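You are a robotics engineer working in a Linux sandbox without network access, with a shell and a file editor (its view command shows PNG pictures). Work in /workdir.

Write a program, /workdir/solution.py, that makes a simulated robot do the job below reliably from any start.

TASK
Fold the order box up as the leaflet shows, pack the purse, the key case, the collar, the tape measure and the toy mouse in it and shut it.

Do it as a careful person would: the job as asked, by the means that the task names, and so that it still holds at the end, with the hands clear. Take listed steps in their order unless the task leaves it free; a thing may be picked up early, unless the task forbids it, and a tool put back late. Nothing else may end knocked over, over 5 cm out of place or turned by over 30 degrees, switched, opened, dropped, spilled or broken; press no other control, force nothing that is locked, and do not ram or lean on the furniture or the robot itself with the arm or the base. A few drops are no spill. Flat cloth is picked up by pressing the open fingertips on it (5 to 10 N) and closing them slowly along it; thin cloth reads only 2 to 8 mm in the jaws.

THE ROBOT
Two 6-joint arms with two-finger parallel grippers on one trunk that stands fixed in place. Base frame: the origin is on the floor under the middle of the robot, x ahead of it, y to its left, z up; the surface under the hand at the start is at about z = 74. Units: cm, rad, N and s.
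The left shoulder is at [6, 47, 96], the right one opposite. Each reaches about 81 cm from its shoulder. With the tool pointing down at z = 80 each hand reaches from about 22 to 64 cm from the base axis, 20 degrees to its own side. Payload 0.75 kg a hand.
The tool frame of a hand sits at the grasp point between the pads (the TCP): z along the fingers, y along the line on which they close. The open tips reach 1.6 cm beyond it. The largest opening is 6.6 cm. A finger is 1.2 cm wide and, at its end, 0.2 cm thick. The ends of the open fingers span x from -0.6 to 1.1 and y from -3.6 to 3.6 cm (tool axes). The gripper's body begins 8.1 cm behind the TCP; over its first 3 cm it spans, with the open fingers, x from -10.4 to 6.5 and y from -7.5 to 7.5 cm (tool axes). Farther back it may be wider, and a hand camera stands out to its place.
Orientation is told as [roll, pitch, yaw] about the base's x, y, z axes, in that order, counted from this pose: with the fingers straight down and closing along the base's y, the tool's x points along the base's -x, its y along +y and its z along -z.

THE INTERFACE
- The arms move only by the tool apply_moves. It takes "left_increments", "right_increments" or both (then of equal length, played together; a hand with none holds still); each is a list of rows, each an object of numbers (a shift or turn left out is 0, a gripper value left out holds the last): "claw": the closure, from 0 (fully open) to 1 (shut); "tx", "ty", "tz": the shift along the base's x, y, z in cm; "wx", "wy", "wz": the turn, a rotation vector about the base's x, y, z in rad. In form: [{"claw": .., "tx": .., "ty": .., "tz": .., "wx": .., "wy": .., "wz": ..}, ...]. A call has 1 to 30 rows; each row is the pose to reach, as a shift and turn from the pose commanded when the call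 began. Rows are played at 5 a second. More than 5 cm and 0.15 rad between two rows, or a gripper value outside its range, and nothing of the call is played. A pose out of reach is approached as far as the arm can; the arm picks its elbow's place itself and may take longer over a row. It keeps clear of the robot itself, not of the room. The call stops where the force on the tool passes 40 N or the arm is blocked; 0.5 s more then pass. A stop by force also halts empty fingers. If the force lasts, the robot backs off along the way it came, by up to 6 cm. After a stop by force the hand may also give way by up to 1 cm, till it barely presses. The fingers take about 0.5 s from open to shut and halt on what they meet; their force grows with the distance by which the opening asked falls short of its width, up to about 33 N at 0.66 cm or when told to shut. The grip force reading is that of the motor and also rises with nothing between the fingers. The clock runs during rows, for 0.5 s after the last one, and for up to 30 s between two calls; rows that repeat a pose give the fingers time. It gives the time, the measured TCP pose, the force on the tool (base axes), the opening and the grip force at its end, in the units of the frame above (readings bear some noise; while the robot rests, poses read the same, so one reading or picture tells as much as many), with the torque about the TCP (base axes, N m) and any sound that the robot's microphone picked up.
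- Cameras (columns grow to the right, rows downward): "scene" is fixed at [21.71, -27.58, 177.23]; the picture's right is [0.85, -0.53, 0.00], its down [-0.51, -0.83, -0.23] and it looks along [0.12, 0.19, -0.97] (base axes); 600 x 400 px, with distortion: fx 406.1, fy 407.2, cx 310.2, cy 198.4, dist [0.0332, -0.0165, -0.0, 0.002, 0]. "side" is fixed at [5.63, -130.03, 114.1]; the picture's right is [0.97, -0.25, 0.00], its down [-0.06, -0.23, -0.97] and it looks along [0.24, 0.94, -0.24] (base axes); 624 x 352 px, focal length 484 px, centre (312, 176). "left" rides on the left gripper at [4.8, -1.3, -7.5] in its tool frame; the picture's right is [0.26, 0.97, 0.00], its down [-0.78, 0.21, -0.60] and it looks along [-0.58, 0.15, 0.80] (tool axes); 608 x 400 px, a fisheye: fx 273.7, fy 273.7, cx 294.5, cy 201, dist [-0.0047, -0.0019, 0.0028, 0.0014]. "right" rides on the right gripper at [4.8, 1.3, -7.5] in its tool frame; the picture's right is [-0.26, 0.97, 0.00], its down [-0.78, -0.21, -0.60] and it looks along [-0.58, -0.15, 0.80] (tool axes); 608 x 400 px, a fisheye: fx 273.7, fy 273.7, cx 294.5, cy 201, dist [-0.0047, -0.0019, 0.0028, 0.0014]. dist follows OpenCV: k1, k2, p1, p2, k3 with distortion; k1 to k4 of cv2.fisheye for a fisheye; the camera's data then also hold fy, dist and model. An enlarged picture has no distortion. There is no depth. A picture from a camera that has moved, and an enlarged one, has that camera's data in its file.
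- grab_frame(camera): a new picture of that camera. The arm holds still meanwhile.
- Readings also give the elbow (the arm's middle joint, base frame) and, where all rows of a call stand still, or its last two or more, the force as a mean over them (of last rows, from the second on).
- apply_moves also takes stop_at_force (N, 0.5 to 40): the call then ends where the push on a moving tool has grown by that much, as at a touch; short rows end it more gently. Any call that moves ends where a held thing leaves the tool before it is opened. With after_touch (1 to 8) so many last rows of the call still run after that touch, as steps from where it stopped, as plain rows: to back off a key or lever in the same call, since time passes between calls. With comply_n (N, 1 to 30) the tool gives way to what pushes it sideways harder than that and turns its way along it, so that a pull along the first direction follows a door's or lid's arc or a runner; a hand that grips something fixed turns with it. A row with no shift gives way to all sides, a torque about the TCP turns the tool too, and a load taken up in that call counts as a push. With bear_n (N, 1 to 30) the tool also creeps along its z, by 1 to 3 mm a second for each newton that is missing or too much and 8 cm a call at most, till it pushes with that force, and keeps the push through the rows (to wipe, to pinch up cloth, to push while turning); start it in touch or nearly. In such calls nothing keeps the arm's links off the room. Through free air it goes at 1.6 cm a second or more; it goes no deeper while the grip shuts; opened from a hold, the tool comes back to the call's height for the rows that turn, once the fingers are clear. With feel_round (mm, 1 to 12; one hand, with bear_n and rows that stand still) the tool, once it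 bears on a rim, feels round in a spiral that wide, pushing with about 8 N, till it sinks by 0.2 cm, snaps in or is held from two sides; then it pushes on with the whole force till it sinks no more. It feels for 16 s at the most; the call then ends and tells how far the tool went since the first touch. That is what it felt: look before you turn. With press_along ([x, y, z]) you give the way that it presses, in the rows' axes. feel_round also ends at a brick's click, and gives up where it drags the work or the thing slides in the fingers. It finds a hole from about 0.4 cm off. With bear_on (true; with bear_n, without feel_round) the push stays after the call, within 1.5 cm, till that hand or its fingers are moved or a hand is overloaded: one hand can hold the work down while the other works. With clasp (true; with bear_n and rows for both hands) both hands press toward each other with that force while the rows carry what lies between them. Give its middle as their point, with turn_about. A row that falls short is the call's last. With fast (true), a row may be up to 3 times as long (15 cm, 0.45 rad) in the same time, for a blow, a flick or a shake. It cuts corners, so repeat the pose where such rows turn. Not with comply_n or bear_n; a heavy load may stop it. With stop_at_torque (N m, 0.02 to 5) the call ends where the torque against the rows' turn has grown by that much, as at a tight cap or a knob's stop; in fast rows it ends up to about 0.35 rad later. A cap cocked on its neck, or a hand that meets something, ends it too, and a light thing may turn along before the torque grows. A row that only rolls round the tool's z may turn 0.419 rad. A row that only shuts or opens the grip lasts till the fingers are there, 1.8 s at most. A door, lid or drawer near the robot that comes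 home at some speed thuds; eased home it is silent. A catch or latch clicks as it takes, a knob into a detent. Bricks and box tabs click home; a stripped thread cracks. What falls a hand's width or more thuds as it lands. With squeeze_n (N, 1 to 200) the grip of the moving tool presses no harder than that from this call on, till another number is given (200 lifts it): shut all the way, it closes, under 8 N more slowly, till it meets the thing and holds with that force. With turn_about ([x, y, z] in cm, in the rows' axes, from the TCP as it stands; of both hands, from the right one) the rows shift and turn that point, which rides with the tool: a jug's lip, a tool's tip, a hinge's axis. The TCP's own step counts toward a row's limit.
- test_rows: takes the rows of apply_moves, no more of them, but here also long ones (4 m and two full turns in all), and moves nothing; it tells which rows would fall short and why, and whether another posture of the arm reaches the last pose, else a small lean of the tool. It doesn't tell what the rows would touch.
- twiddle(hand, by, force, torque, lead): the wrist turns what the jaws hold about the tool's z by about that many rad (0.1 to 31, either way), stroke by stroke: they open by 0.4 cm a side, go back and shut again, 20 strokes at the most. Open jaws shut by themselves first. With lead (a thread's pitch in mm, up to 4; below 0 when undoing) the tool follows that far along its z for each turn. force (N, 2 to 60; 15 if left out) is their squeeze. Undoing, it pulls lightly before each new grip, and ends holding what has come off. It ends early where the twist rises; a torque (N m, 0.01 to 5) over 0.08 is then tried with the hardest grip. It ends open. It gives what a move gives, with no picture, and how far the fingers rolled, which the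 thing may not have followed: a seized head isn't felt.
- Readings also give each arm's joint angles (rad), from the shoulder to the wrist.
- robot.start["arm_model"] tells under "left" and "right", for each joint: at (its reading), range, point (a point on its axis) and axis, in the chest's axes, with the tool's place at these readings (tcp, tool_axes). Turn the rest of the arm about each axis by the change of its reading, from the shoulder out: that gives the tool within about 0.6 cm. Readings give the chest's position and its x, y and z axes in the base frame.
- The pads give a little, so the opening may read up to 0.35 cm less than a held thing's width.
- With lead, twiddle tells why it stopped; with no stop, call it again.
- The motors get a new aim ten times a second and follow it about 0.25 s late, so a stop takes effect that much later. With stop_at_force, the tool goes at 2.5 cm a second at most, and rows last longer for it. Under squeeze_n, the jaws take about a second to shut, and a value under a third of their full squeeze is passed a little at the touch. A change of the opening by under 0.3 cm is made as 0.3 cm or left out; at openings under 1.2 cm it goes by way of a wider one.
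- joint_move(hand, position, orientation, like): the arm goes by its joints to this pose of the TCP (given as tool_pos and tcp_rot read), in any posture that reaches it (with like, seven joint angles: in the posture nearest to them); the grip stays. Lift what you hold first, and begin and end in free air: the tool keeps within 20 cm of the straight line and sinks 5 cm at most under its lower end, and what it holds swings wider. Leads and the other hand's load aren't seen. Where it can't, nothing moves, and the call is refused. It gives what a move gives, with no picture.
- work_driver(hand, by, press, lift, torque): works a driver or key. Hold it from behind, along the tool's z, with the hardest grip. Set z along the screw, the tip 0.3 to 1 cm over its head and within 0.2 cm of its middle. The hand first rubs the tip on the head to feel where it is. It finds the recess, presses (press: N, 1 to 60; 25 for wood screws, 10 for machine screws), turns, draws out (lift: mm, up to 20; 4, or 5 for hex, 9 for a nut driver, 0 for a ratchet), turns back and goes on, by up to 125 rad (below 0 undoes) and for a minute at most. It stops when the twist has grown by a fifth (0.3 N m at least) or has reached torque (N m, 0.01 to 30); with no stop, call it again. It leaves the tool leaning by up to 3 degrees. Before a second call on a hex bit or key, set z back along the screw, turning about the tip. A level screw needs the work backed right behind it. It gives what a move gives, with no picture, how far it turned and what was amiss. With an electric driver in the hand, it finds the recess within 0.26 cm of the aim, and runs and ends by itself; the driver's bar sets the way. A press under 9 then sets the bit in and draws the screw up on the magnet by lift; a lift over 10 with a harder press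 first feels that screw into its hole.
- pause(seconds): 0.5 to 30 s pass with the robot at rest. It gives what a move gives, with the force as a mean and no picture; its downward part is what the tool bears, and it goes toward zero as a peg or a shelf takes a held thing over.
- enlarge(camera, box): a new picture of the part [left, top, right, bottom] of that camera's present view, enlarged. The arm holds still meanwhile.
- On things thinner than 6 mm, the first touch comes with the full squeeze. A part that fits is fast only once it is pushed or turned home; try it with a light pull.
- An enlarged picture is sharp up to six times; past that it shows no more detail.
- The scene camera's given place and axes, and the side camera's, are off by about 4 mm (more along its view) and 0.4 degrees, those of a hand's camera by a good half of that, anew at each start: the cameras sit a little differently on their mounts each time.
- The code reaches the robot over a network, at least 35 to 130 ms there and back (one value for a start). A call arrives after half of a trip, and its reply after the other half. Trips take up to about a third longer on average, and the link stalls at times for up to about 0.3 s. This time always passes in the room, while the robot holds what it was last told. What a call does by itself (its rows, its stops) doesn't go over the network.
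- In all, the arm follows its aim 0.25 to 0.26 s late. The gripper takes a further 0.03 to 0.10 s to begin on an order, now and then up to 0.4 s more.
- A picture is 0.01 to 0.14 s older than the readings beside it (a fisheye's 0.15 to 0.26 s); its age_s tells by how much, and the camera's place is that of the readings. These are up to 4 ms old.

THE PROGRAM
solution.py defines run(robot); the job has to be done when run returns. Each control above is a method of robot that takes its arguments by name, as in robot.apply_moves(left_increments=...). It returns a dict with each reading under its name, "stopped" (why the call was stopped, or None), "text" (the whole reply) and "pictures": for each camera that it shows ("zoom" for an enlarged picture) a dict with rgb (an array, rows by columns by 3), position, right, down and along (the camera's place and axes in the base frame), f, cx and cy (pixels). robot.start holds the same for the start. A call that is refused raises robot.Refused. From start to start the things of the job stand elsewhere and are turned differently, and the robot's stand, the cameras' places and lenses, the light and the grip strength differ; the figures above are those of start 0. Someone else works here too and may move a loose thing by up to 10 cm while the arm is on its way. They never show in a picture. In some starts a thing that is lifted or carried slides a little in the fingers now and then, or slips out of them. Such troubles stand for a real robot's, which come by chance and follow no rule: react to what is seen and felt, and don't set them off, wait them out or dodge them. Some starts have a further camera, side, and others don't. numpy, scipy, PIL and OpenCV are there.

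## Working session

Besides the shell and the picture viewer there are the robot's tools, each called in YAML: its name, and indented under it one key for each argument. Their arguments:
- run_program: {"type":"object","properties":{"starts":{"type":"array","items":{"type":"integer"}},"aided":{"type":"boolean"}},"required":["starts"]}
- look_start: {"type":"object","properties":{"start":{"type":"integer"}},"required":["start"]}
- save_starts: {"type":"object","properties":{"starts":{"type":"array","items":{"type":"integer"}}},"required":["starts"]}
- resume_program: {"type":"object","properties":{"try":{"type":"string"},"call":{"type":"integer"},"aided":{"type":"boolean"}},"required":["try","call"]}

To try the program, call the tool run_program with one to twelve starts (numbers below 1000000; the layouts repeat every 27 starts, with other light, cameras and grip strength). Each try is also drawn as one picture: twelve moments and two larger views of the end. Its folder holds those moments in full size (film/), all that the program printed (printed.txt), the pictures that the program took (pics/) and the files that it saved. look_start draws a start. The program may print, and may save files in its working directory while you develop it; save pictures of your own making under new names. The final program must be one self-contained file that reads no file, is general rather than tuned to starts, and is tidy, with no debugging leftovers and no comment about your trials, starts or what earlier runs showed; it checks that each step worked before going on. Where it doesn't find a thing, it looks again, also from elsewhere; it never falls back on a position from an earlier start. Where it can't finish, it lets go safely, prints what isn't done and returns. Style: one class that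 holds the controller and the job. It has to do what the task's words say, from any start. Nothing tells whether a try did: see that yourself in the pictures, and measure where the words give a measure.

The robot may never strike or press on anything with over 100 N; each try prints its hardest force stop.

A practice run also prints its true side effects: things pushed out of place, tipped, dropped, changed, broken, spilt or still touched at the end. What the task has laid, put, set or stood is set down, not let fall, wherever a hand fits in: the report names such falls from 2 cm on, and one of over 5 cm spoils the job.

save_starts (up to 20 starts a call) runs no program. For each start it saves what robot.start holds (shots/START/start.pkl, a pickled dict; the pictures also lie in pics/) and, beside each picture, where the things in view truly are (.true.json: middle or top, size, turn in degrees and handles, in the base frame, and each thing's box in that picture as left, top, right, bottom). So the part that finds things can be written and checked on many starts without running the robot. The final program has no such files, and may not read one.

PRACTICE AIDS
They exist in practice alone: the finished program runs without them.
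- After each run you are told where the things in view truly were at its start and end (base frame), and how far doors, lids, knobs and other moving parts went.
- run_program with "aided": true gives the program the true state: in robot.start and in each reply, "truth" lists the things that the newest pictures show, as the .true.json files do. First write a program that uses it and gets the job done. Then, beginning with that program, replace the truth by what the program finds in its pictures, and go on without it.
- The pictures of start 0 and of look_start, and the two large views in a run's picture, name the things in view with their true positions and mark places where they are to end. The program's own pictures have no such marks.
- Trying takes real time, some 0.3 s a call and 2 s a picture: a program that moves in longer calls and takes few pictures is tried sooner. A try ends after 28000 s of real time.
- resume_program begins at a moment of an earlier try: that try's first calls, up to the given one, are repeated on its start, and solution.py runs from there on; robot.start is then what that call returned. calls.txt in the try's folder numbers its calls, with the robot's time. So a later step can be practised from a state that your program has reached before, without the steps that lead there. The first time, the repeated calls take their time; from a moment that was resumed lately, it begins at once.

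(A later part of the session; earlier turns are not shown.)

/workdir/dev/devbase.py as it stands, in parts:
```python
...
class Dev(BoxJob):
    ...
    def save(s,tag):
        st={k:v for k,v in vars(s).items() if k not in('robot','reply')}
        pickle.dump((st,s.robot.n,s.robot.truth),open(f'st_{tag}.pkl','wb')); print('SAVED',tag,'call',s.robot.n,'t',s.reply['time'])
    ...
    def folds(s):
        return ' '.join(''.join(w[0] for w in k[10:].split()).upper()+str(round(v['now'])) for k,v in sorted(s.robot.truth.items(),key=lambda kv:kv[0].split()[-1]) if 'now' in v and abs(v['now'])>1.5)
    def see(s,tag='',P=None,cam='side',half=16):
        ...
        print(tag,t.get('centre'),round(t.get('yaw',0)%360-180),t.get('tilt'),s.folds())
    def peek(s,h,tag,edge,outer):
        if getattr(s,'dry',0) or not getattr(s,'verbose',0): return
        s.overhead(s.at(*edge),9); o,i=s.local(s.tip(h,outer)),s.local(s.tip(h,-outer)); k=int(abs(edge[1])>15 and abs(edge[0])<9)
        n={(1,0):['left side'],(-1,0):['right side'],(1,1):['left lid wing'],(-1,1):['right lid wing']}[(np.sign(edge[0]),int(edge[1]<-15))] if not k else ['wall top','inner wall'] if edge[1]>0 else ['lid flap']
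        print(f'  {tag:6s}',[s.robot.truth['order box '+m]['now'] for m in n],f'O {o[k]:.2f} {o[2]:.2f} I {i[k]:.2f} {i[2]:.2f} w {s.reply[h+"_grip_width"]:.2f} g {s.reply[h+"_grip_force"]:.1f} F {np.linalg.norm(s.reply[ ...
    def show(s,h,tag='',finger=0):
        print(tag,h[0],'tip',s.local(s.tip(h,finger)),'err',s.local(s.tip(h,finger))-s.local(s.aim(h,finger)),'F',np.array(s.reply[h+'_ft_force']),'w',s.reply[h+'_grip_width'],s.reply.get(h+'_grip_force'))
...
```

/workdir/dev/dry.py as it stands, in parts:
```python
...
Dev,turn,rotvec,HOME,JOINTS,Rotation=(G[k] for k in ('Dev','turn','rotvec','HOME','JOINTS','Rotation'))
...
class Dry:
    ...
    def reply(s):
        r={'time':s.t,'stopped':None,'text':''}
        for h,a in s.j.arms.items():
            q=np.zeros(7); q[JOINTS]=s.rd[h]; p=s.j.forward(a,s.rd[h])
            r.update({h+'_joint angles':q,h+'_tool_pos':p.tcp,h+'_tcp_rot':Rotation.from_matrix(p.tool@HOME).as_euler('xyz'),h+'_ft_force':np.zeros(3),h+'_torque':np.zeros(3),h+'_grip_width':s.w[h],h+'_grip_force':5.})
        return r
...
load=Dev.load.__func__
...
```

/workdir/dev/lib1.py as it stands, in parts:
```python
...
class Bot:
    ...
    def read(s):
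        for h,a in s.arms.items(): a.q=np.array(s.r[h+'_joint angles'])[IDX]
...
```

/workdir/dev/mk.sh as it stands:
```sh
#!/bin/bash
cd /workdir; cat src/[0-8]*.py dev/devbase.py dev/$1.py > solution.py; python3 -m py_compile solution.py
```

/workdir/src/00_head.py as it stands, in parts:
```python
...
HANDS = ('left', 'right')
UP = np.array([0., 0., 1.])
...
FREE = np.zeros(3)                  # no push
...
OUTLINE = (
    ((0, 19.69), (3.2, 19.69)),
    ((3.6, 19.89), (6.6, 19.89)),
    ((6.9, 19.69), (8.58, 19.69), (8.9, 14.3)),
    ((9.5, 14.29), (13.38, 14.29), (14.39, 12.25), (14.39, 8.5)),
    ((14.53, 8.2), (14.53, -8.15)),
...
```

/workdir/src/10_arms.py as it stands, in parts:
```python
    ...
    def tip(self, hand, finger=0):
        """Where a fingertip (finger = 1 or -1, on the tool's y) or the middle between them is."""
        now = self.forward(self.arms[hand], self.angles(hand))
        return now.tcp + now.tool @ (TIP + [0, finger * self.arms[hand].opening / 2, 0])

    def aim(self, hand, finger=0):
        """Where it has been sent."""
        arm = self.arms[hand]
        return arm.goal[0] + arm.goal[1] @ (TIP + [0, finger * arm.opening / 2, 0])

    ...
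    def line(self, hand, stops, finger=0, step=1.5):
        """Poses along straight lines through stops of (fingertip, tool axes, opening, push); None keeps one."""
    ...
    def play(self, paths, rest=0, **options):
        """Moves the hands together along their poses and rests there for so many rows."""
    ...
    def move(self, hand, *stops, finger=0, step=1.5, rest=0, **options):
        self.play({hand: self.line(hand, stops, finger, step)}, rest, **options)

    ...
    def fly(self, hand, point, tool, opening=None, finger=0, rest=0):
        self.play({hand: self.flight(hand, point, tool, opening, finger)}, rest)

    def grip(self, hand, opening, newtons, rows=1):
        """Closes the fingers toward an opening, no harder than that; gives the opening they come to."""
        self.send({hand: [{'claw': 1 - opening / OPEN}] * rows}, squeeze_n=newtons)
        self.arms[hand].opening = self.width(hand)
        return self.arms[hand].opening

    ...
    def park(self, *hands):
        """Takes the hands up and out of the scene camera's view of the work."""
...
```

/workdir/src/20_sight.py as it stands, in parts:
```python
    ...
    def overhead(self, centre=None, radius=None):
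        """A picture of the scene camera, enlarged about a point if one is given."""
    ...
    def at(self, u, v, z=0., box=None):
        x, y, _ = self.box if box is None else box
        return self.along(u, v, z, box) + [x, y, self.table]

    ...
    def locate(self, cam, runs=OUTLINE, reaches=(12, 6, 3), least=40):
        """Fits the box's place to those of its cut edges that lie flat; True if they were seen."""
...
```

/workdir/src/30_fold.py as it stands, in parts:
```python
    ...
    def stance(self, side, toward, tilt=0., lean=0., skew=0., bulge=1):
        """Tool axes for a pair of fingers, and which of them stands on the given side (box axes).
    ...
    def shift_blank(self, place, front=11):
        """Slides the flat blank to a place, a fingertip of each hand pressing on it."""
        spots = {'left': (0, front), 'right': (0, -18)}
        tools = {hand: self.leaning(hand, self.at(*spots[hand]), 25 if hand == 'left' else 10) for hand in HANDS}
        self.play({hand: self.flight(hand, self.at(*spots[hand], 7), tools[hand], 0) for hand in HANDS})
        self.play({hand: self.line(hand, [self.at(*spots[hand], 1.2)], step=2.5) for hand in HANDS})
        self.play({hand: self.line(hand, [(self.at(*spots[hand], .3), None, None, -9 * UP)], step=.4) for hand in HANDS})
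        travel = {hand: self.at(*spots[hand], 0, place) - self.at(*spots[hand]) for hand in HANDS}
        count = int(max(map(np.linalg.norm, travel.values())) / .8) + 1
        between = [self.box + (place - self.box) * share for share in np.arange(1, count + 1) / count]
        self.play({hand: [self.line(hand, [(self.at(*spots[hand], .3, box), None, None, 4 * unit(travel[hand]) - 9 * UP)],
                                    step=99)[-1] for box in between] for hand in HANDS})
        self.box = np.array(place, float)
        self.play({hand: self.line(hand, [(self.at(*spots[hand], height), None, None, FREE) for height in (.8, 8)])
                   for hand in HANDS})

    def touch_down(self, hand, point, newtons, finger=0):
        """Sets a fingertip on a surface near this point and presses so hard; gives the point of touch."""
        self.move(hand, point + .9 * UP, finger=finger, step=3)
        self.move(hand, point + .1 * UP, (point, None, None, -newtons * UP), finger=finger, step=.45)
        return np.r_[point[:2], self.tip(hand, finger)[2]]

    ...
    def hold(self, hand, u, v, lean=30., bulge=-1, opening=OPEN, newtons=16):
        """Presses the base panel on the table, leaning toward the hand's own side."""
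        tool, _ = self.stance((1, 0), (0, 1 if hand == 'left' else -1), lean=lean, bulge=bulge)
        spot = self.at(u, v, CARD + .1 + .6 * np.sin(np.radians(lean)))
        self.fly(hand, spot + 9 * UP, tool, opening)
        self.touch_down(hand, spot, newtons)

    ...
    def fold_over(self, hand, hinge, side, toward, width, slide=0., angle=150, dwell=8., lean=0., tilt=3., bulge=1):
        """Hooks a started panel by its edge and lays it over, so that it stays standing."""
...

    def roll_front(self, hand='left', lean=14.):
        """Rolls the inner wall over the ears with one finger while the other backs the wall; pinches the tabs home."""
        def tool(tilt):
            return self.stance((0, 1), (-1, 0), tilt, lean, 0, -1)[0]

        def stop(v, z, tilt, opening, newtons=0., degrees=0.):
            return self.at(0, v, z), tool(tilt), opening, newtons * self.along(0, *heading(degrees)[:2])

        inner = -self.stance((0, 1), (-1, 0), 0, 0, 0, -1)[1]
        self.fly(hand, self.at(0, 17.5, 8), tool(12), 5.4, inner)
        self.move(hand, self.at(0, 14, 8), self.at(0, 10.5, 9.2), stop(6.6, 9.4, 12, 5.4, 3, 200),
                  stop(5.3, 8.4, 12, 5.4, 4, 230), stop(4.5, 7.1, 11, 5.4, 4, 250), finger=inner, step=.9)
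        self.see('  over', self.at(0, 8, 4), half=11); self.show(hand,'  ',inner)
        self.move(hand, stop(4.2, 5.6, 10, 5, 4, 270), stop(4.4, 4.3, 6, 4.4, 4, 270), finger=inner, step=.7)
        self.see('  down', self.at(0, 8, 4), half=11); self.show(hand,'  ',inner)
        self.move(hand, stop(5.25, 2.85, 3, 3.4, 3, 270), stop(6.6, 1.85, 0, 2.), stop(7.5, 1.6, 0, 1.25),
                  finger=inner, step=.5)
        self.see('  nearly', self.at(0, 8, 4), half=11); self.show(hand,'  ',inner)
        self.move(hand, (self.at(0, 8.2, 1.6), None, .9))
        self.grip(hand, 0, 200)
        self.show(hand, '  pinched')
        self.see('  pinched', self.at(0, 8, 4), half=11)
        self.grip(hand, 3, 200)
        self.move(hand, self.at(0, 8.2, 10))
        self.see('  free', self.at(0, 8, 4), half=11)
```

View /workdir/dev/v.png

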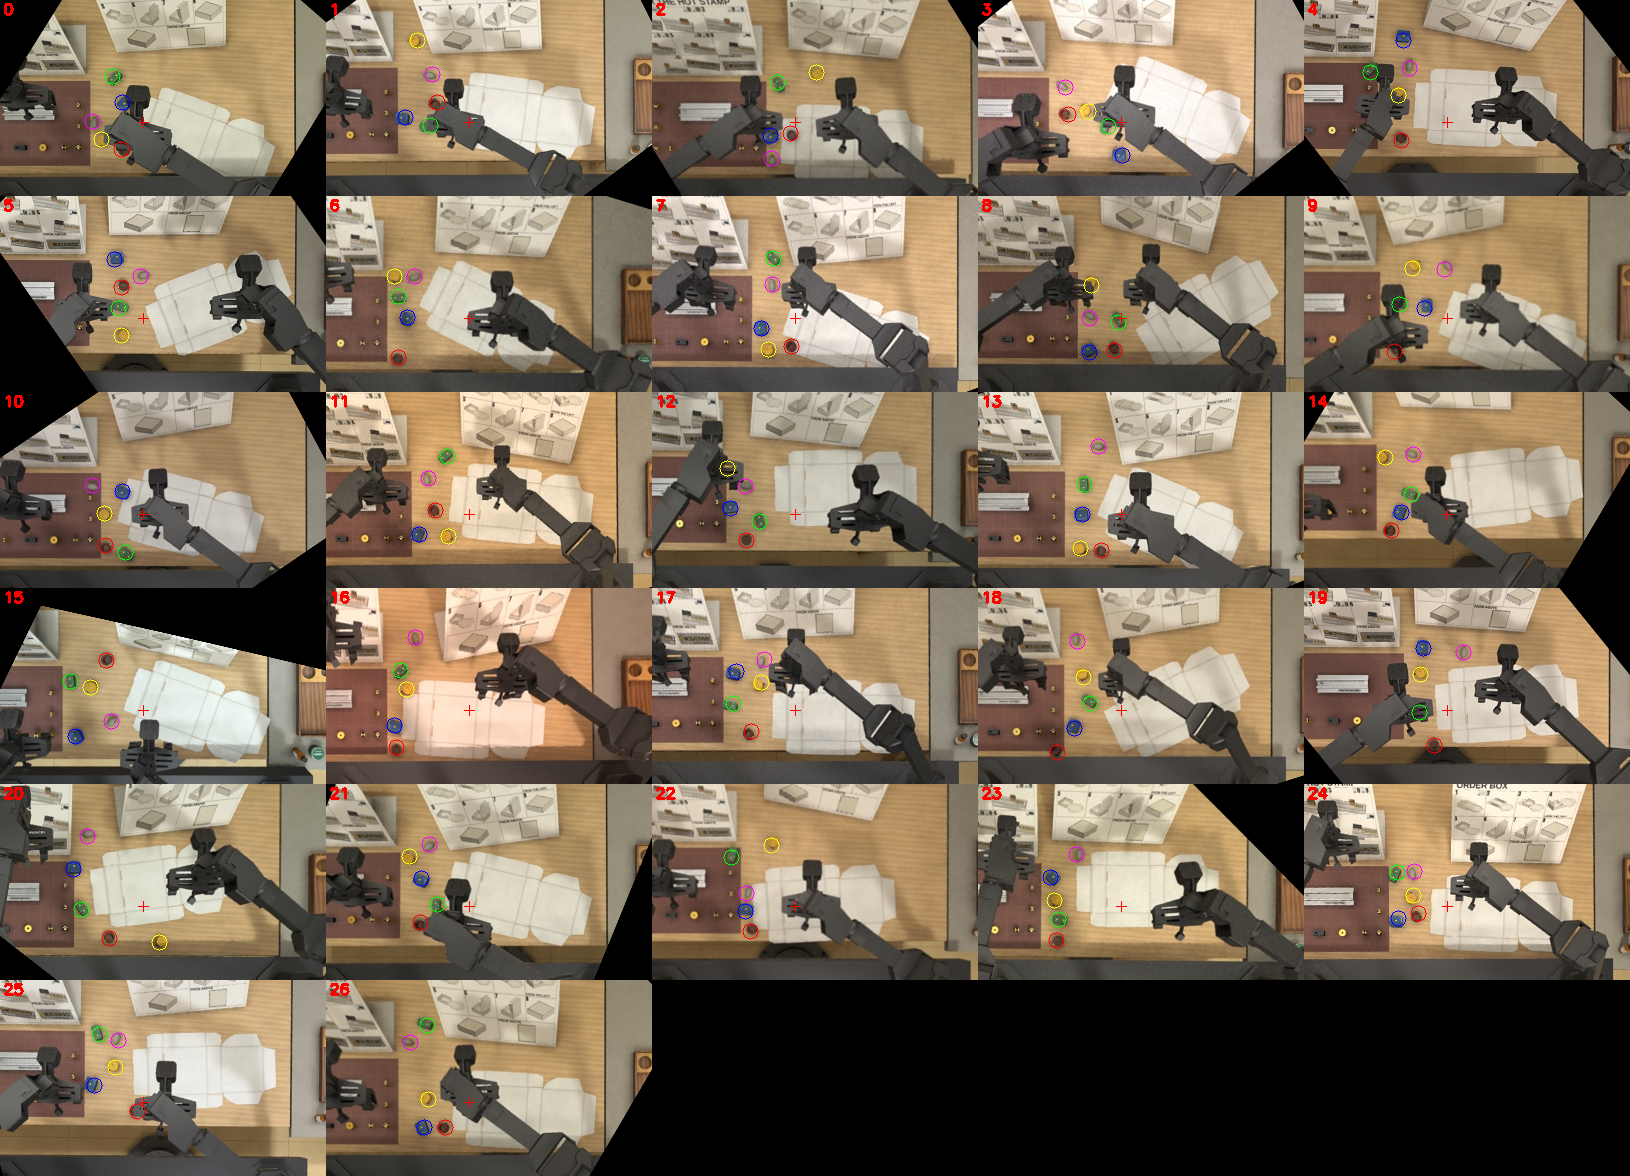

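```bash
cd /workdir && python3 - <<'EOF'
p='src/30_fold.py'; s=open(p).read()
i=s.index('    def roll_front(')
s=s[:i]+'''    def roll_front(self, hand='left', lean=14.):
        """Rolls the inner wall over the ears with one finger while the other backs the wall; pinches the tabs home."""
        def stop(v, z, tilt, opening, newtons=0.):
            return self.at(0, v, z), self.stance((0, 1), (-1, 0), tilt, lean, 0, -1)[0], opening, -newtons * UP

        inner = -self.stance((0, 1), (-1, 0), 0, 0, 0, -1)[1]
        self.fly(hand, *stop(17.5, 8, 12, 5.4)[:3], inner)
        self.move(hand, self.at(0, 14, 8), self.at(0, 10.5, 9.2), stop(6.4, 9.7, 12, 5.6), stop(4.9, 8.7, 12, 5.6),
                  stop(4, 7.2, 11, 5.6), finger=inner, step=.9)
        self.move(hand, stop(3.8, 5.6, 10, 5.2), stop(4.2, 4.2, 6, 4.5), stop(5, 2.6, 3, 3.7, 4), stop(6, 1.5, 0, 2.6, 4),
                  stop(6.2, .5, 0, 2.4, 8), finger=inner, step=.5, rest=1)
        self.see('  low', self.at(0, 8, 4), half=11); self.show(hand,'  ',inner)
        # The tabs have to ride over the base, so the finger pushes at the very foot and lifts a little.
        self.move(hand, stop(6.2, .5, 0, 2.4), stop(7, .65, 0, 1.55), stop(7.9, .7, 0, .6), finger=inner, step=.3, rest=2)
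        print(self.reply['text'], list(self.reply))
        self.grip(hand, 0, 200)
        print(self.reply['text'])
        self.see('  pinched', self.at(0, 8, 4), half=11); self.show(hand,'  ',inner)
        self.grip(hand, 3, 200)
        self.move(hand, self.at(0, 8.2, 8))
        self.see('  free', self.at(0, 8, 4), half=11)
        top = self.at(0, 8.2, 5.5)
        self.fly(hand, top + 2.5 * UP, self.stance((1, 0), (0, 1), lean=5)[0], 0)
        self.touch_down(hand, top, 20)
        print(self.reply['text'])
        self.see('  seated', self.at(0, 8, 4), half=11)
        self.move(hand, (top + 4 * UP, None, None, FREE))
        self.see('  free', self.at(0, 8, 4), half=11)
'''
open(p,'w').write(s)
EOF
cat > dev/x3.py <<'EOF'
def run(robot):
    j=Dev.load(robot,'058_start4','u'); at=j.at; dry=getattr(j,'dry',0); j.verbose=0
    def refit(runs=OUTLINE):
        if not dry: b=j.box.copy(); print('refit',j.locate(j.overhead(at(0,-17),22),runs),(j.box-b)*[1,1,57])
    FLAT=OUTLINE[6:]
    j.roll_front()
    j.move('right',(at(0,-3.6,.8),None,None,FREE),at(0,-10,10),step=3); j.save('g')
    j.shift_blank(np.array([41,6.5,np.radians(-8)]),front=1.5); j.move('right',at(0,-32,14),step=3); refit(FLAT)
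    j.hold('left',0,-18.5,30,1,opening=2,newtons=20); j.save('h')
    print('near'); j.fold_over('right',(-8.8,-26),(-1,0),(0,-1),4.65,lean=12,angle=142,dwell=5)
    print('far'); j.fold_over('right',(8.8,-26),(1,0),(0,-1),4.65,lean=12,angle=142,dwell=5)
    print('flap'); j.fold_over('right',(4.5,-30.1),(0,-1),(1,0),4.6,lean=5,tilt=20,angle=160,dwell=10)
    j.move('left',(at(0,-18.5,.8),None,None,FREE),at(0,-12,12),step=3); j.see('done'); j.save('l')
EOF
dev/mk.sh x3; python3 dev/dry.py 2>&1 | grep "!!\|dry\|Error\|Trouble\|^see"
```

```text
see   low t=10
see   pinched t=14
see   free t=17
see   seated t=23
see   free t=25
  !! command out of reach left [ 37.72 -10.43  74.14]
  !! command out of reach left [37.35 -9.92 73.13]
  !! command out of reach left [37.13 -9.52 72.19]
  !! t=62 hands 3.6 table 9.3 platform 1.4 elbow 2.12 ['right']
see   over t=62
see   free t=69
see   over t=76
see   free t=83
see   over t=92
see   free t=105
see done t=107
dry end t= 107.20000000000002
```

```bash
cd /workdir && sed -i "s/j.hold('left',0,-18.5,30,1/j.hold('left',0,-18.5,36,1/; s/np.array(\[41,6.5,np.radians(-8)\])/np.array([41,6.5,np.radians(-6)])/" dev/x3.py; dev/mk.sh x3; python3 dev/dry.py 2>&1 | grep "!!\|dry\|Error\|Trouble"
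```

```text
  !! t=52 hands 13.0 table 0.2 platform 12.5 elbow 0.81 ['left']
  !! t=107 hands 9.1 table 0.3 platform 12.5 elbow 0.81 ['left']
dry end t= 107.20000000000002
```

resume_program:
  try: "058_start4"
  call: 269
  aided: true

```text
start 4: the program crashed; ended at 581 s after 28 calls; force stops 0; side effects: none; picture: runs/060_start4/film.png
truly, at the start (base frame, cm): order box middle [42.6, -7.2, 74.1], turned 177.0 degrees; purse middle [69.6, 16.9, 74.9], turned -94.0 degrees; order box inside top [42.6, -7.3, 74.2], turned 177.0 degrees; key case middle [57.1, 29.5, 74.9], turned 137.0 degrees; collar middle [30.9, 17.4, 74.8], turned 144.0 degrees; tape measure middle [48.4, 18.5, 74.8], turned -140.0 degrees; toy mouse middle [58.8, 14.4, 74.9], turned -17.0 degrees; brass paw type middle [33.8, 30.0, 75.1], turned -90.0 degrees; brass e type middle [41.8, 30.0, 75.1], turned -90.0 degrees; brass h type middle [33.8, 35.5, 75.1], turned -90.0 degrees; brass s type middle [49.8, 30.0, 75.1], turned -90.0 degrees; order box right side middle [30.8, -6.6, 74.1], turned to 0.0 degrees (shut 90.0, open 0.0); thumb nut middle [33.8, 44.0, 74.8], turned -90.0 degrees; order box right front ear middle [31.4, 4.5, 74.1], turned to -0.0 degrees (shut 90.0, open 0.0); order box front wall middle [43.2, 4.0, 74.1], turned to -0.0 degrees (shut 90.0, open 0.0); order box wall top middle [43.3, 6.9, 74.1], turned to -0.0 degrees (shut 90.0, open 0.0)
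truly, at the end (base frame, cm): order box middle [40.8, 5.4, 74.1], turned 177.0 degrees; purse middle [69.6, 16.9, 74.9], turned -94.0 degrees; order box inside top [40.8, 5.3, 74.2], turned 177.0 degrees; key case middle [57.1, 29.5, 74.9], turned 137.0 degrees; collar middle [30.9, 17.4, 74.8], turned 144.0 degrees; tape measure middle [48.4, 18.5, 74.8], turned -140.0 degrees; toy mouse middle [58.8, 14.4, 74.9], turned -17.0 degrees; order box lid middle [39.6, -16.5, 74.1], turned to 0.0 degrees (shut 90.0, open 0.0); order box back wall middle [40.2, -5.8, 74.1], turned to -0.0 degrees (shut 90.0, open 0.0); order box right back ear middle [34.1, -2.7, 76.8], turned to 84.7 degrees (shut 90.0, open 0.0); order box left back ear middle [46.6, -3.3, 76.8], turned to 87.3 degrees (shut 90.0, open 0.0); order box lid flap middle [39.1, -26.9, 74.6], turned to 13.3 degrees (shut 90.0, open 0.0); order box right lid wing middle [28.8, -16.3, 74.6], turned to 14.7 degrees (shut 90.0, open 0.0); order box left lid wing middle [50.4, -17.5, 74.5], turned to 11.5 degrees (shut 90.0, open 0.0); order box left side middle [49.9, 4.9, 76.8], turned to 89.2 degrees (shut 90.0, open 0.0); order box right side middle [31.7, 5.9, 76.8], turned to 90.2 degrees (shut 90.0, open 0.0)
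truly, parts that move: order box right side turns from 90 (shut) to 0 (open) degrees: 0 at the start, 0 to 90.2 on the way, 90.2 at the end; order box right front ear turns from 90 (shut) to 0 (open) degrees: -0 at the start, -0 to 90.4 on the way, 89.6 at the end; order box front wall turns from 90 (shut) to 0 (open) degrees: -0 at the start, -0 to 90.5 on the way, 89.5 at the end; order box wall top turns from 90 (shut) to 0 (open) degrees: -0 at the start, -0 to 101.2 on the way, 87.6 at the end; order box back wall turns from 90 (shut) to 0 (open) degrees: 0.2 at the start, -0.1 to 0.2 on the way, -0 at the end; order box inner wall turns from 90 (shut) to 0 (open) degrees: 14.2 at the start, 14.2 to 99.3 on the way, 91.6 at the end; order box left back ear turns from 90 (shut) to 0 (open) degrees: 87.9 at the start, 87.3 to 87.9 on the way, 87.3 at the end; order box right back ear turns from 90 (shut) to 0 (open) degrees: 85.3 at the start, 84.7 to 85.3 on the way, 84.7 at the end
9 RLW15 LLW12
   l tip [0.09 8.06 0.65] err [ 0.09  0.12 -0.05] F [  8.6 -13.7  -8.6] w 0.52 31.9
  free [40.9, -7.8, 74.1] 0 0 RFE90 LFE90 RBE85 LBE88 LF13 RS88 LS89 WT82 FW90 IW97 RLW15 LLW12
NOTE 284 ['heard: click, click']
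time: 554.7
left_tool_pos: [40.89, 0.8, 81.09]
left_tcp_rot: [0.002, 0.089, 1.632]
left_ft_force: [-0.4, -0.5, 23.0]
left_torque: [-0.01, 0.11, -0.03]
left_grip_width: 0.0
left_grip_force: 21.8
left_joint angles: [0.906, 0.929, 0.0, 0.92, 0.056, 1.222, 2.519]
left_elbow: [22.97, 25.31, 109.21]
right_tool_pos: [40.8, -12.41, 75.6]
right_tcp_rot: [0.025, 0.595, -1.498]
right_ft_force: [0.9, -0.3, 10.6]
right_torque: [0.2, 0.16, 0.09]
right_grip_width: 0.0
right_grip_force: 25.0
right_joint angles: [0.588, 0.681, 0.0, 1.787, 1.031, 0.588, 1.232]
right_elbow: [25.6, -34.01, 115.6]
left joints allow a turn about the tool's z of: [5.585, -0.524]
chest position: [-0.04, -0.0, 96.0]
chest axes: [[1.0, 0.0, 0.0004], [0.0, 1.0, -0.0001], [-0.0004, 0.0001, 1.0]]
heard: click, click
  seated [40.9, -7.8, 74.1] 0 0 RFE90 LFE90 RBE85 LBE88 LF13 RS88 LS89 WT87 FW90 IW92 RLW15 LLW12
  free [40.9, -7.8, 74.1] 0 0 RFE90 LFE90 RBE85 LBE88 LF13 RS88 LS89 WT88 FW90 IW92 RLW15 LLW12
SAVED g call 288 t 558.8
refit True [ 0.34 -1.32  2.89]
Traceback (most recent call last):
  File "solution.py", line 814, in run
    j.hold('left',0,-18.5,36,1,opening=2,newtons=20); j.save('h')
    ~~~~~~^^^^^^^^^^^^^^^^^^^^^^^^^^^^^^^^^^^^^^^^^^
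  File "solution.py", line 618, in hold
    self.touch_down(hand, spot, newtons)
    ~~~~~~~~~~~~~~~^^^^^^^^^^^^^^^^^^^^^
  File "solution.py", line 599, in touch_down
    self.move(hand, point + .9 * UP, finger=finger, step=3)
    ~~~~~~~~~^^^^^^^^^^^^^^^^^^^^^^^^^^^^^^^^^^^^^^^^^^^^^^
  File "solution.py", line 312, in move
    self.play({hand: self.line(hand, stops, finger, step)}, rest, **options)
    ~~~~~~~~~^^^^^^^^^^^^^^^^^^^^^^^^^^^^^^^^^^^^^^^^^^^^^^^^^^^^^^^^^^^^^^^
  File "solution.py", line 263, in play
    plans[hand], arm.way, arm.last = self.commands(hand, poses)
                                     ~~~~~~~~~~~~~^^^^^^^^^^^^^
  File "solution.py", line 246, in commands
    raise Trouble(f'the {hand} hand does not reach {tcp.round(1)}')
<run_path>.Trouble: the left hand does not reach [ 40.4 -12.2  76.6]
```

```bash
cd /workdir && head -60 runs/060_start4/printed.txt | grep -v "^left_\|^right_\|^chest" | cut -c1-500; python3 dev/mont.py 060 4 .75 -12:
```

```text
  low [40.8, -7.6, 74.1] 0 0 RFE90 LFE90 RBE85 LBE88 LF13 RS88 LS90 WT101 FW90 IW60 RLW15 LLW12
   l tip [-0.07  6.37  0.38] err [-0.07  0.17 -0.12] F [ 4.1 -8.4 17.1] w 2.34 0.1
NOTE 274 ['stopped in row 11 (left hand): the held thing left the tool; the commanded pose is now the measured one']
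time: 544.0
left joints allow a turn about the tool's z of: [4.189, -1.745]
right joints allow a turn about the tool's z of: [1.745, -4.189]
time: 544.9
left joints allow a turn about the tool's z of: [4.189, -1.745]
  pinched [40.9, -7.8, 74.1] 0 0 RFE90 LFE90 RBE85 LBE88 LF13 RS88 LS89 WT82 FW90 IW99 RLW15 LLW12
   l tip [0.09 8.06 0.65] err [ 0.09  0.12 -0.05] F [  8.6 -13.7  -8.6] w 0.52 31.9
  free [40.9, -7.8, 74.1] 0 0 RFE90 LFE90 RBE85 LBE88 LF13 RS88 LS89 WT82 FW90 IW97 RLW15 LLW12
NOTE 284 ['heard: click, click']
time: 554.7
/workdir/runs/060_start4 7
```

View /workdir/dev/v.png

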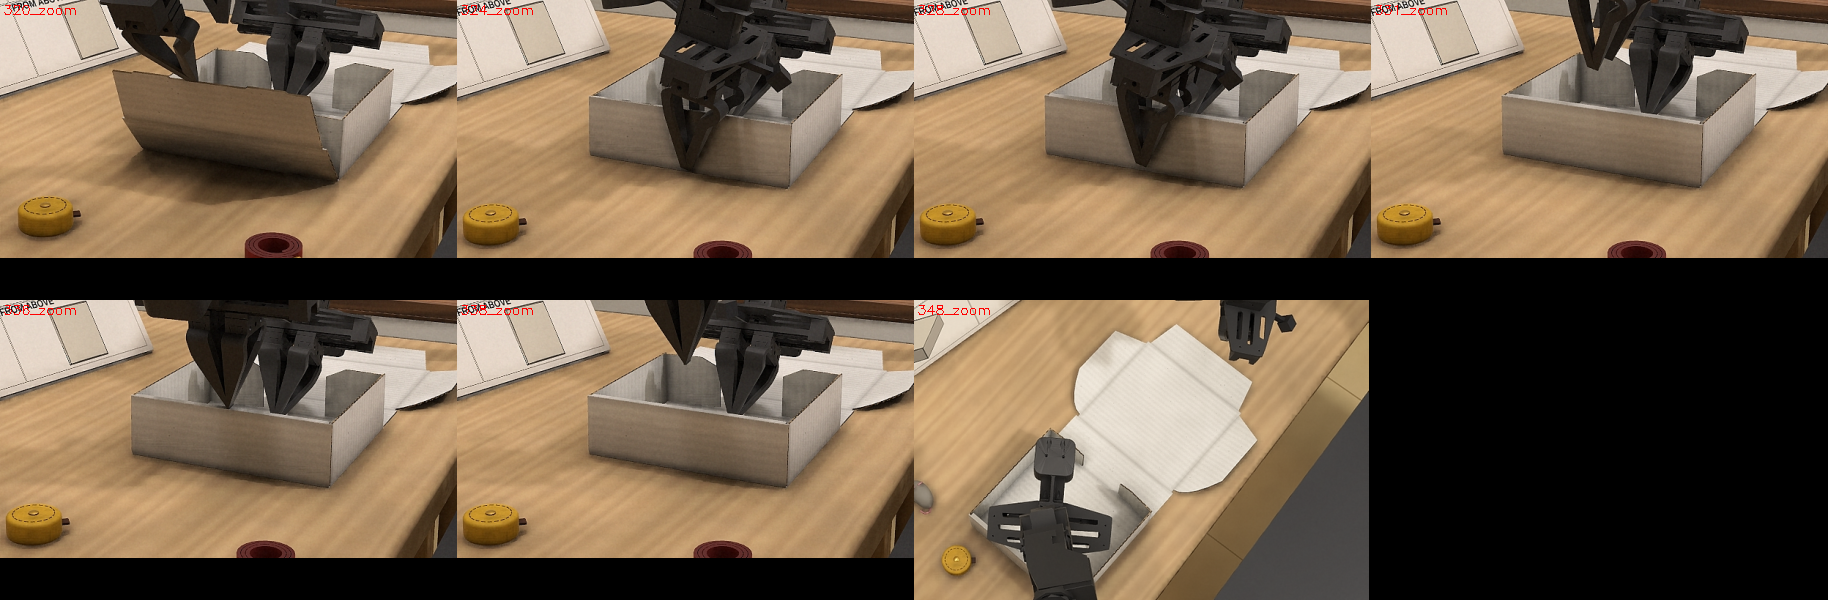

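```bash
cd /workdir && python3 - <<'EOF'
p='src/30_fold.py'; s=open(p).read()
s=s.replace('''        self.box = np.array(place, float)
        self.play({hand: self.line(hand, [(self.at(*spots[hand], height)''','''        self.box = np.array(place, float)
        short = {hand: (self.aim(hand) - self.tip(hand)) * [1, 1, 0] for hand in HANDS}
        print('  short',short)
        self.play({hand: self.line(hand, [self.aim(hand) + short[hand]], step=.5) for hand in HANDS}, rest=1)
        self.play({hand: self.line(hand, [(self.at(*spots[hand], height)''')
s=s.replace("        print(self.reply['text'], list(self.reply))\n","").replace("        print(self.reply['text'])\n","")
open(p,'w').write(s)
p='dev/devbase.py'; s=open(p).read()
s=s.replace("    def peek(","""    def true_pose(s):
        if getattr(s,'dry',0): return
        s.overhead(s.at(0,-10),28); T=s.robot.truth; c=np.array(T['order box']['centre'][:2]); d=c-T['order box lid']['centre'][:2] if abs(T['order box back wall']['now'])<3 else None
        yaw=np.radians(T['order box']['yaw']%360-180) if d is None else np.arctan2(-d[0],d[1]); b=s.box; s.box=np.r_[c,yaw]; print('true pose',s.box*[1,1,57.3],'off',(s.box-b)*[1,1,57.3],s.folds())
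    def peek(""")
open(p,'w').write(s)
EOF
cat > dev/x3.py <<'EOF'
def run(robot):
    j=Dev.load(robot,'060_start4','g'); at=j.at; dry=getattr(j,'dry',0); j.verbose=0
    j.shift_blank(np.array([38.7,7,0]),front=1.5); j.move('right',at(0,-32,14),step=3); j.true_pose()
    j.hold('left',-2,-18.5,31,1,opening=2,newtons=20); j.save('h')
    print('near'); j.fold_over('right',(-8.8,-26.5),(-1,0),(0,-1),4.65,lean=14,angle=142,dwell=5)
    print('far'); j.fold_over('right',(8.8,-26),(1,0),(0,-1),4.65,lean=12,angle=142,dwell=5)
    print('flap'); j.fold_over('right',(4,-30.1),(0,-1),(1,0),4.6,lean=5,tilt=20,angle=160,dwell=10)
    j.move('left',(at(-2,-18.5,.8),None,None,FREE),at(0,-12,12),step=3); j.see('done'); j.park(*HANDS); j.true_pose(); j.save('l')
EOF
dev/mk.sh x3; python3 dev/dry.py 2>&1 | grep "!!\|dry\|Error\|Trouble"
```

```text
  !! t=27 hands 11.8 table 1.7 platform 11.0 elbow 0.94 ['left']
  !! t=82 hands 8.3 table 1.8 platform 11.0 elbow 0.94 ['left']
dry end t= 87.8
```

resume_program:
  try: "060_start4"
  call: 288
  aided: true

```text
start 4: the program ran to its end; ended at 651 s after 40 calls; force stops 0; side effects: none; picture: runs/061_start4/film.png
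truly, at the start (base frame, cm): order box middle [42.6, -7.2, 74.1], turned 177.0 degrees; purse middle [69.6, 16.9, 74.9], turned -94.0 degrees; order box inside top [42.6, -7.3, 74.2], turned 177.0 degrees; key case middle [57.1, 29.5, 74.9], turned 137.0 degrees; collar middle [30.9, 17.4, 74.8], turned 144.0 degrees; tape measure middle [48.4, 18.5, 74.8], turned -140.0 degrees; toy mouse middle [58.8, 14.4, 74.9], turned -17.0 degrees; brass paw type middle [33.8, 30.0, 75.1], turned -90.0 degrees; brass e type middle [41.8, 30.0, 75.1], turned -90.0 degrees; brass h type middle [33.8, 35.5, 75.1], turned -90.0 degrees; brass s type middle [49.8, 30.0, 75.1], turned -90.0 degrees; order box right side middle [30.8, -6.6, 74.1], turned to 0.0 degrees (shut 90.0, open 0.0); thumb nut middle [33.8, 44.0, 74.8], turned -90.0 degrees; order box right front ear middle [31.4, 4.5, 74.1], turned to -0.0 degrees (shut 90.0, open 0.0); order box front wall middle [43.2, 4.0, 74.1], turned to -0.0 degrees (shut 90.0, open 0.0); order box wall top middle [43.3, 6.9, 74.1], turned to -0.0 degrees (shut 90.0, open 0.0)
truly, at the end (base frame, cm): order box middle [38.3, 6.5, 74.1], turned -177.0 degrees; purse middle [69.6, 16.9, 74.9], turned -94.0 degrees; order box inside top [38.3, 6.4, 74.2], turned -177.0 degrees; key case middle [57.1, 29.5, 74.9], turned 137.0 degrees; collar middle [30.9, 17.4, 74.8], turned 144.0 degrees; tape measure middle [48.4, 18.5, 74.8], turned -140.0 degrees; toy mouse middle [58.8, 14.4, 74.9], turned -17.0 degrees; oil bottle middle [27.3, -63.3, 77.9], turned -90.0 degrees; thumb nut middle [33.8, 44.0, 74.8], turned -90.0 degrees; end stop middle [33.8, 53.2, 74.7], turned -90.0 degrees; brass h type middle [33.8, 35.5, 75.1],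 turned -90.0 degrees; brass paw type middle [33.8, 30.0, 75.1], turned -90.0 degrees; dubbin tin middle [27.3, -70.5, 75.4], turned -90.0 degrees; type holder middle [47.8, 49.5, 76.0], turned -90.0 degrees; brass e type middle [41.8, 30.0, 75.1], turned -90.0 degrees; brass s type middle [49.8, 30.0, 75.1], turned -90.0 degrees
truly, parts that move: order box right side turns from 90 (shut) to 0 (open) degrees: 0 at the start, 0 to 90.2 on the way, 90.1 at the end; order box right front ear turns from 90 (shut) to 0 (open) degrees: -0 at the start, -0 to 90.4 on the way, 89.6 at the end; order box front wall turns from 90 (shut) to 0 (open) degrees: -0 at the start, -0 to 90.5 on the way, 89.5 at the end; order box wall top turns from 90 (shut) to 0 (open) degrees: -0 at the start, -0 to 101.2 on the way, 87.6 at the end; order box back wall turns from 90 (shut) to 0 (open) degrees: 0.2 at the start, -0.4 to 0.2 on the way, -0 at the end; order box inner wall turns from 90 (shut) to 0 (open) degrees: 14.2 at the start, 14.2 to 99.3 on the way, 91.7 at the end; order box left back ear turns from 90 (shut) to 0 (open) degrees: 87.9 at the start, 87.2 to 87.9 on the way, 87.2 at the end; order box right back ear turns from 90 (shut) to 0 (open) degrees: 85.3 at the start, 84.7 to 85.3 on the way, 84.7 at the end
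  short {'left': array([ 0.12,  0.06, -0.  ]), 'right': array([-0.15, -0.05, -0.  ])}
true pose [38.9   5.9   0.26] off [ 0.2  -1.1   0.26] RFE90 LFE90 RBE85 LBE87 LF13 RS90 LS89 WT88 FW90 IW92 RLW15 LLW12
SAVED h call 300 t 585.7
near
  tip angle 142 r 3.6 push 3.0
  over [38.4, 6.5, 74.1] 3 0 RFE90 LFE90 RBE85 LBE87 LF13 RS90 LS89 WT88 FW90 IW92 RLW128 LLW12
  free [38.4, 6.5, 74.1] 3 0 RFE90 LFE90 RBE85 LBE87 LF13 RS90 LS89 WT88 FW90 IW92 RLW75 LLW12
far
  tip angle 145 r 3.5 push 0.0
  over [38.4, 6.5, 74.1] 3 0 RFE90 LFE90 RBE85 LBE87 LF13 RS90 LS89 WT88 FW90 IW92 RLW75 LLW10
  free [38.4, 6.5, 74.1] 3 0 RFE90 LFE90 RBE85 LBE87 LF13 RS90 LS89 WT88 FW90 IW92 RLW75 LLW10
flap
  tip angle 162 r 3.6 push 3.0
  over [38.3, 6.5, 74.1] 3 0 RFE90 LFE90 RBE85 LBE87 LF158 RS90 LS89 WT88 FW90 IW92 RLW75 LLW10
  free [38.3, 6.5, 74.1] 3 0 RFE90 LFE90 RBE85 LBE87 LF96 RS90 LS89 WT88 FW90 IW92 RLW75 LLW10
done [38.3, 6.5, 74.1] 3 0 RFE90 LFE90 RBE85 LBE87 LF96 RS90 LS89 WT88 FW90 IW92 RLW75 LLW10
true pose [38.3   6.5   3.14] off [-0.6   0.6   2.87] RFE90 LFE90 RBE85 LBE87 LF96 RS90 LS89 WT88 FW90 IW92 RLW75 LLW10
SAVED l call 328 t 651.2
```

```bash
cd /workdir && python3 dev/mont.py 061 3 1 -9:
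```

```text
/workdir/runs/061_start4 9
```

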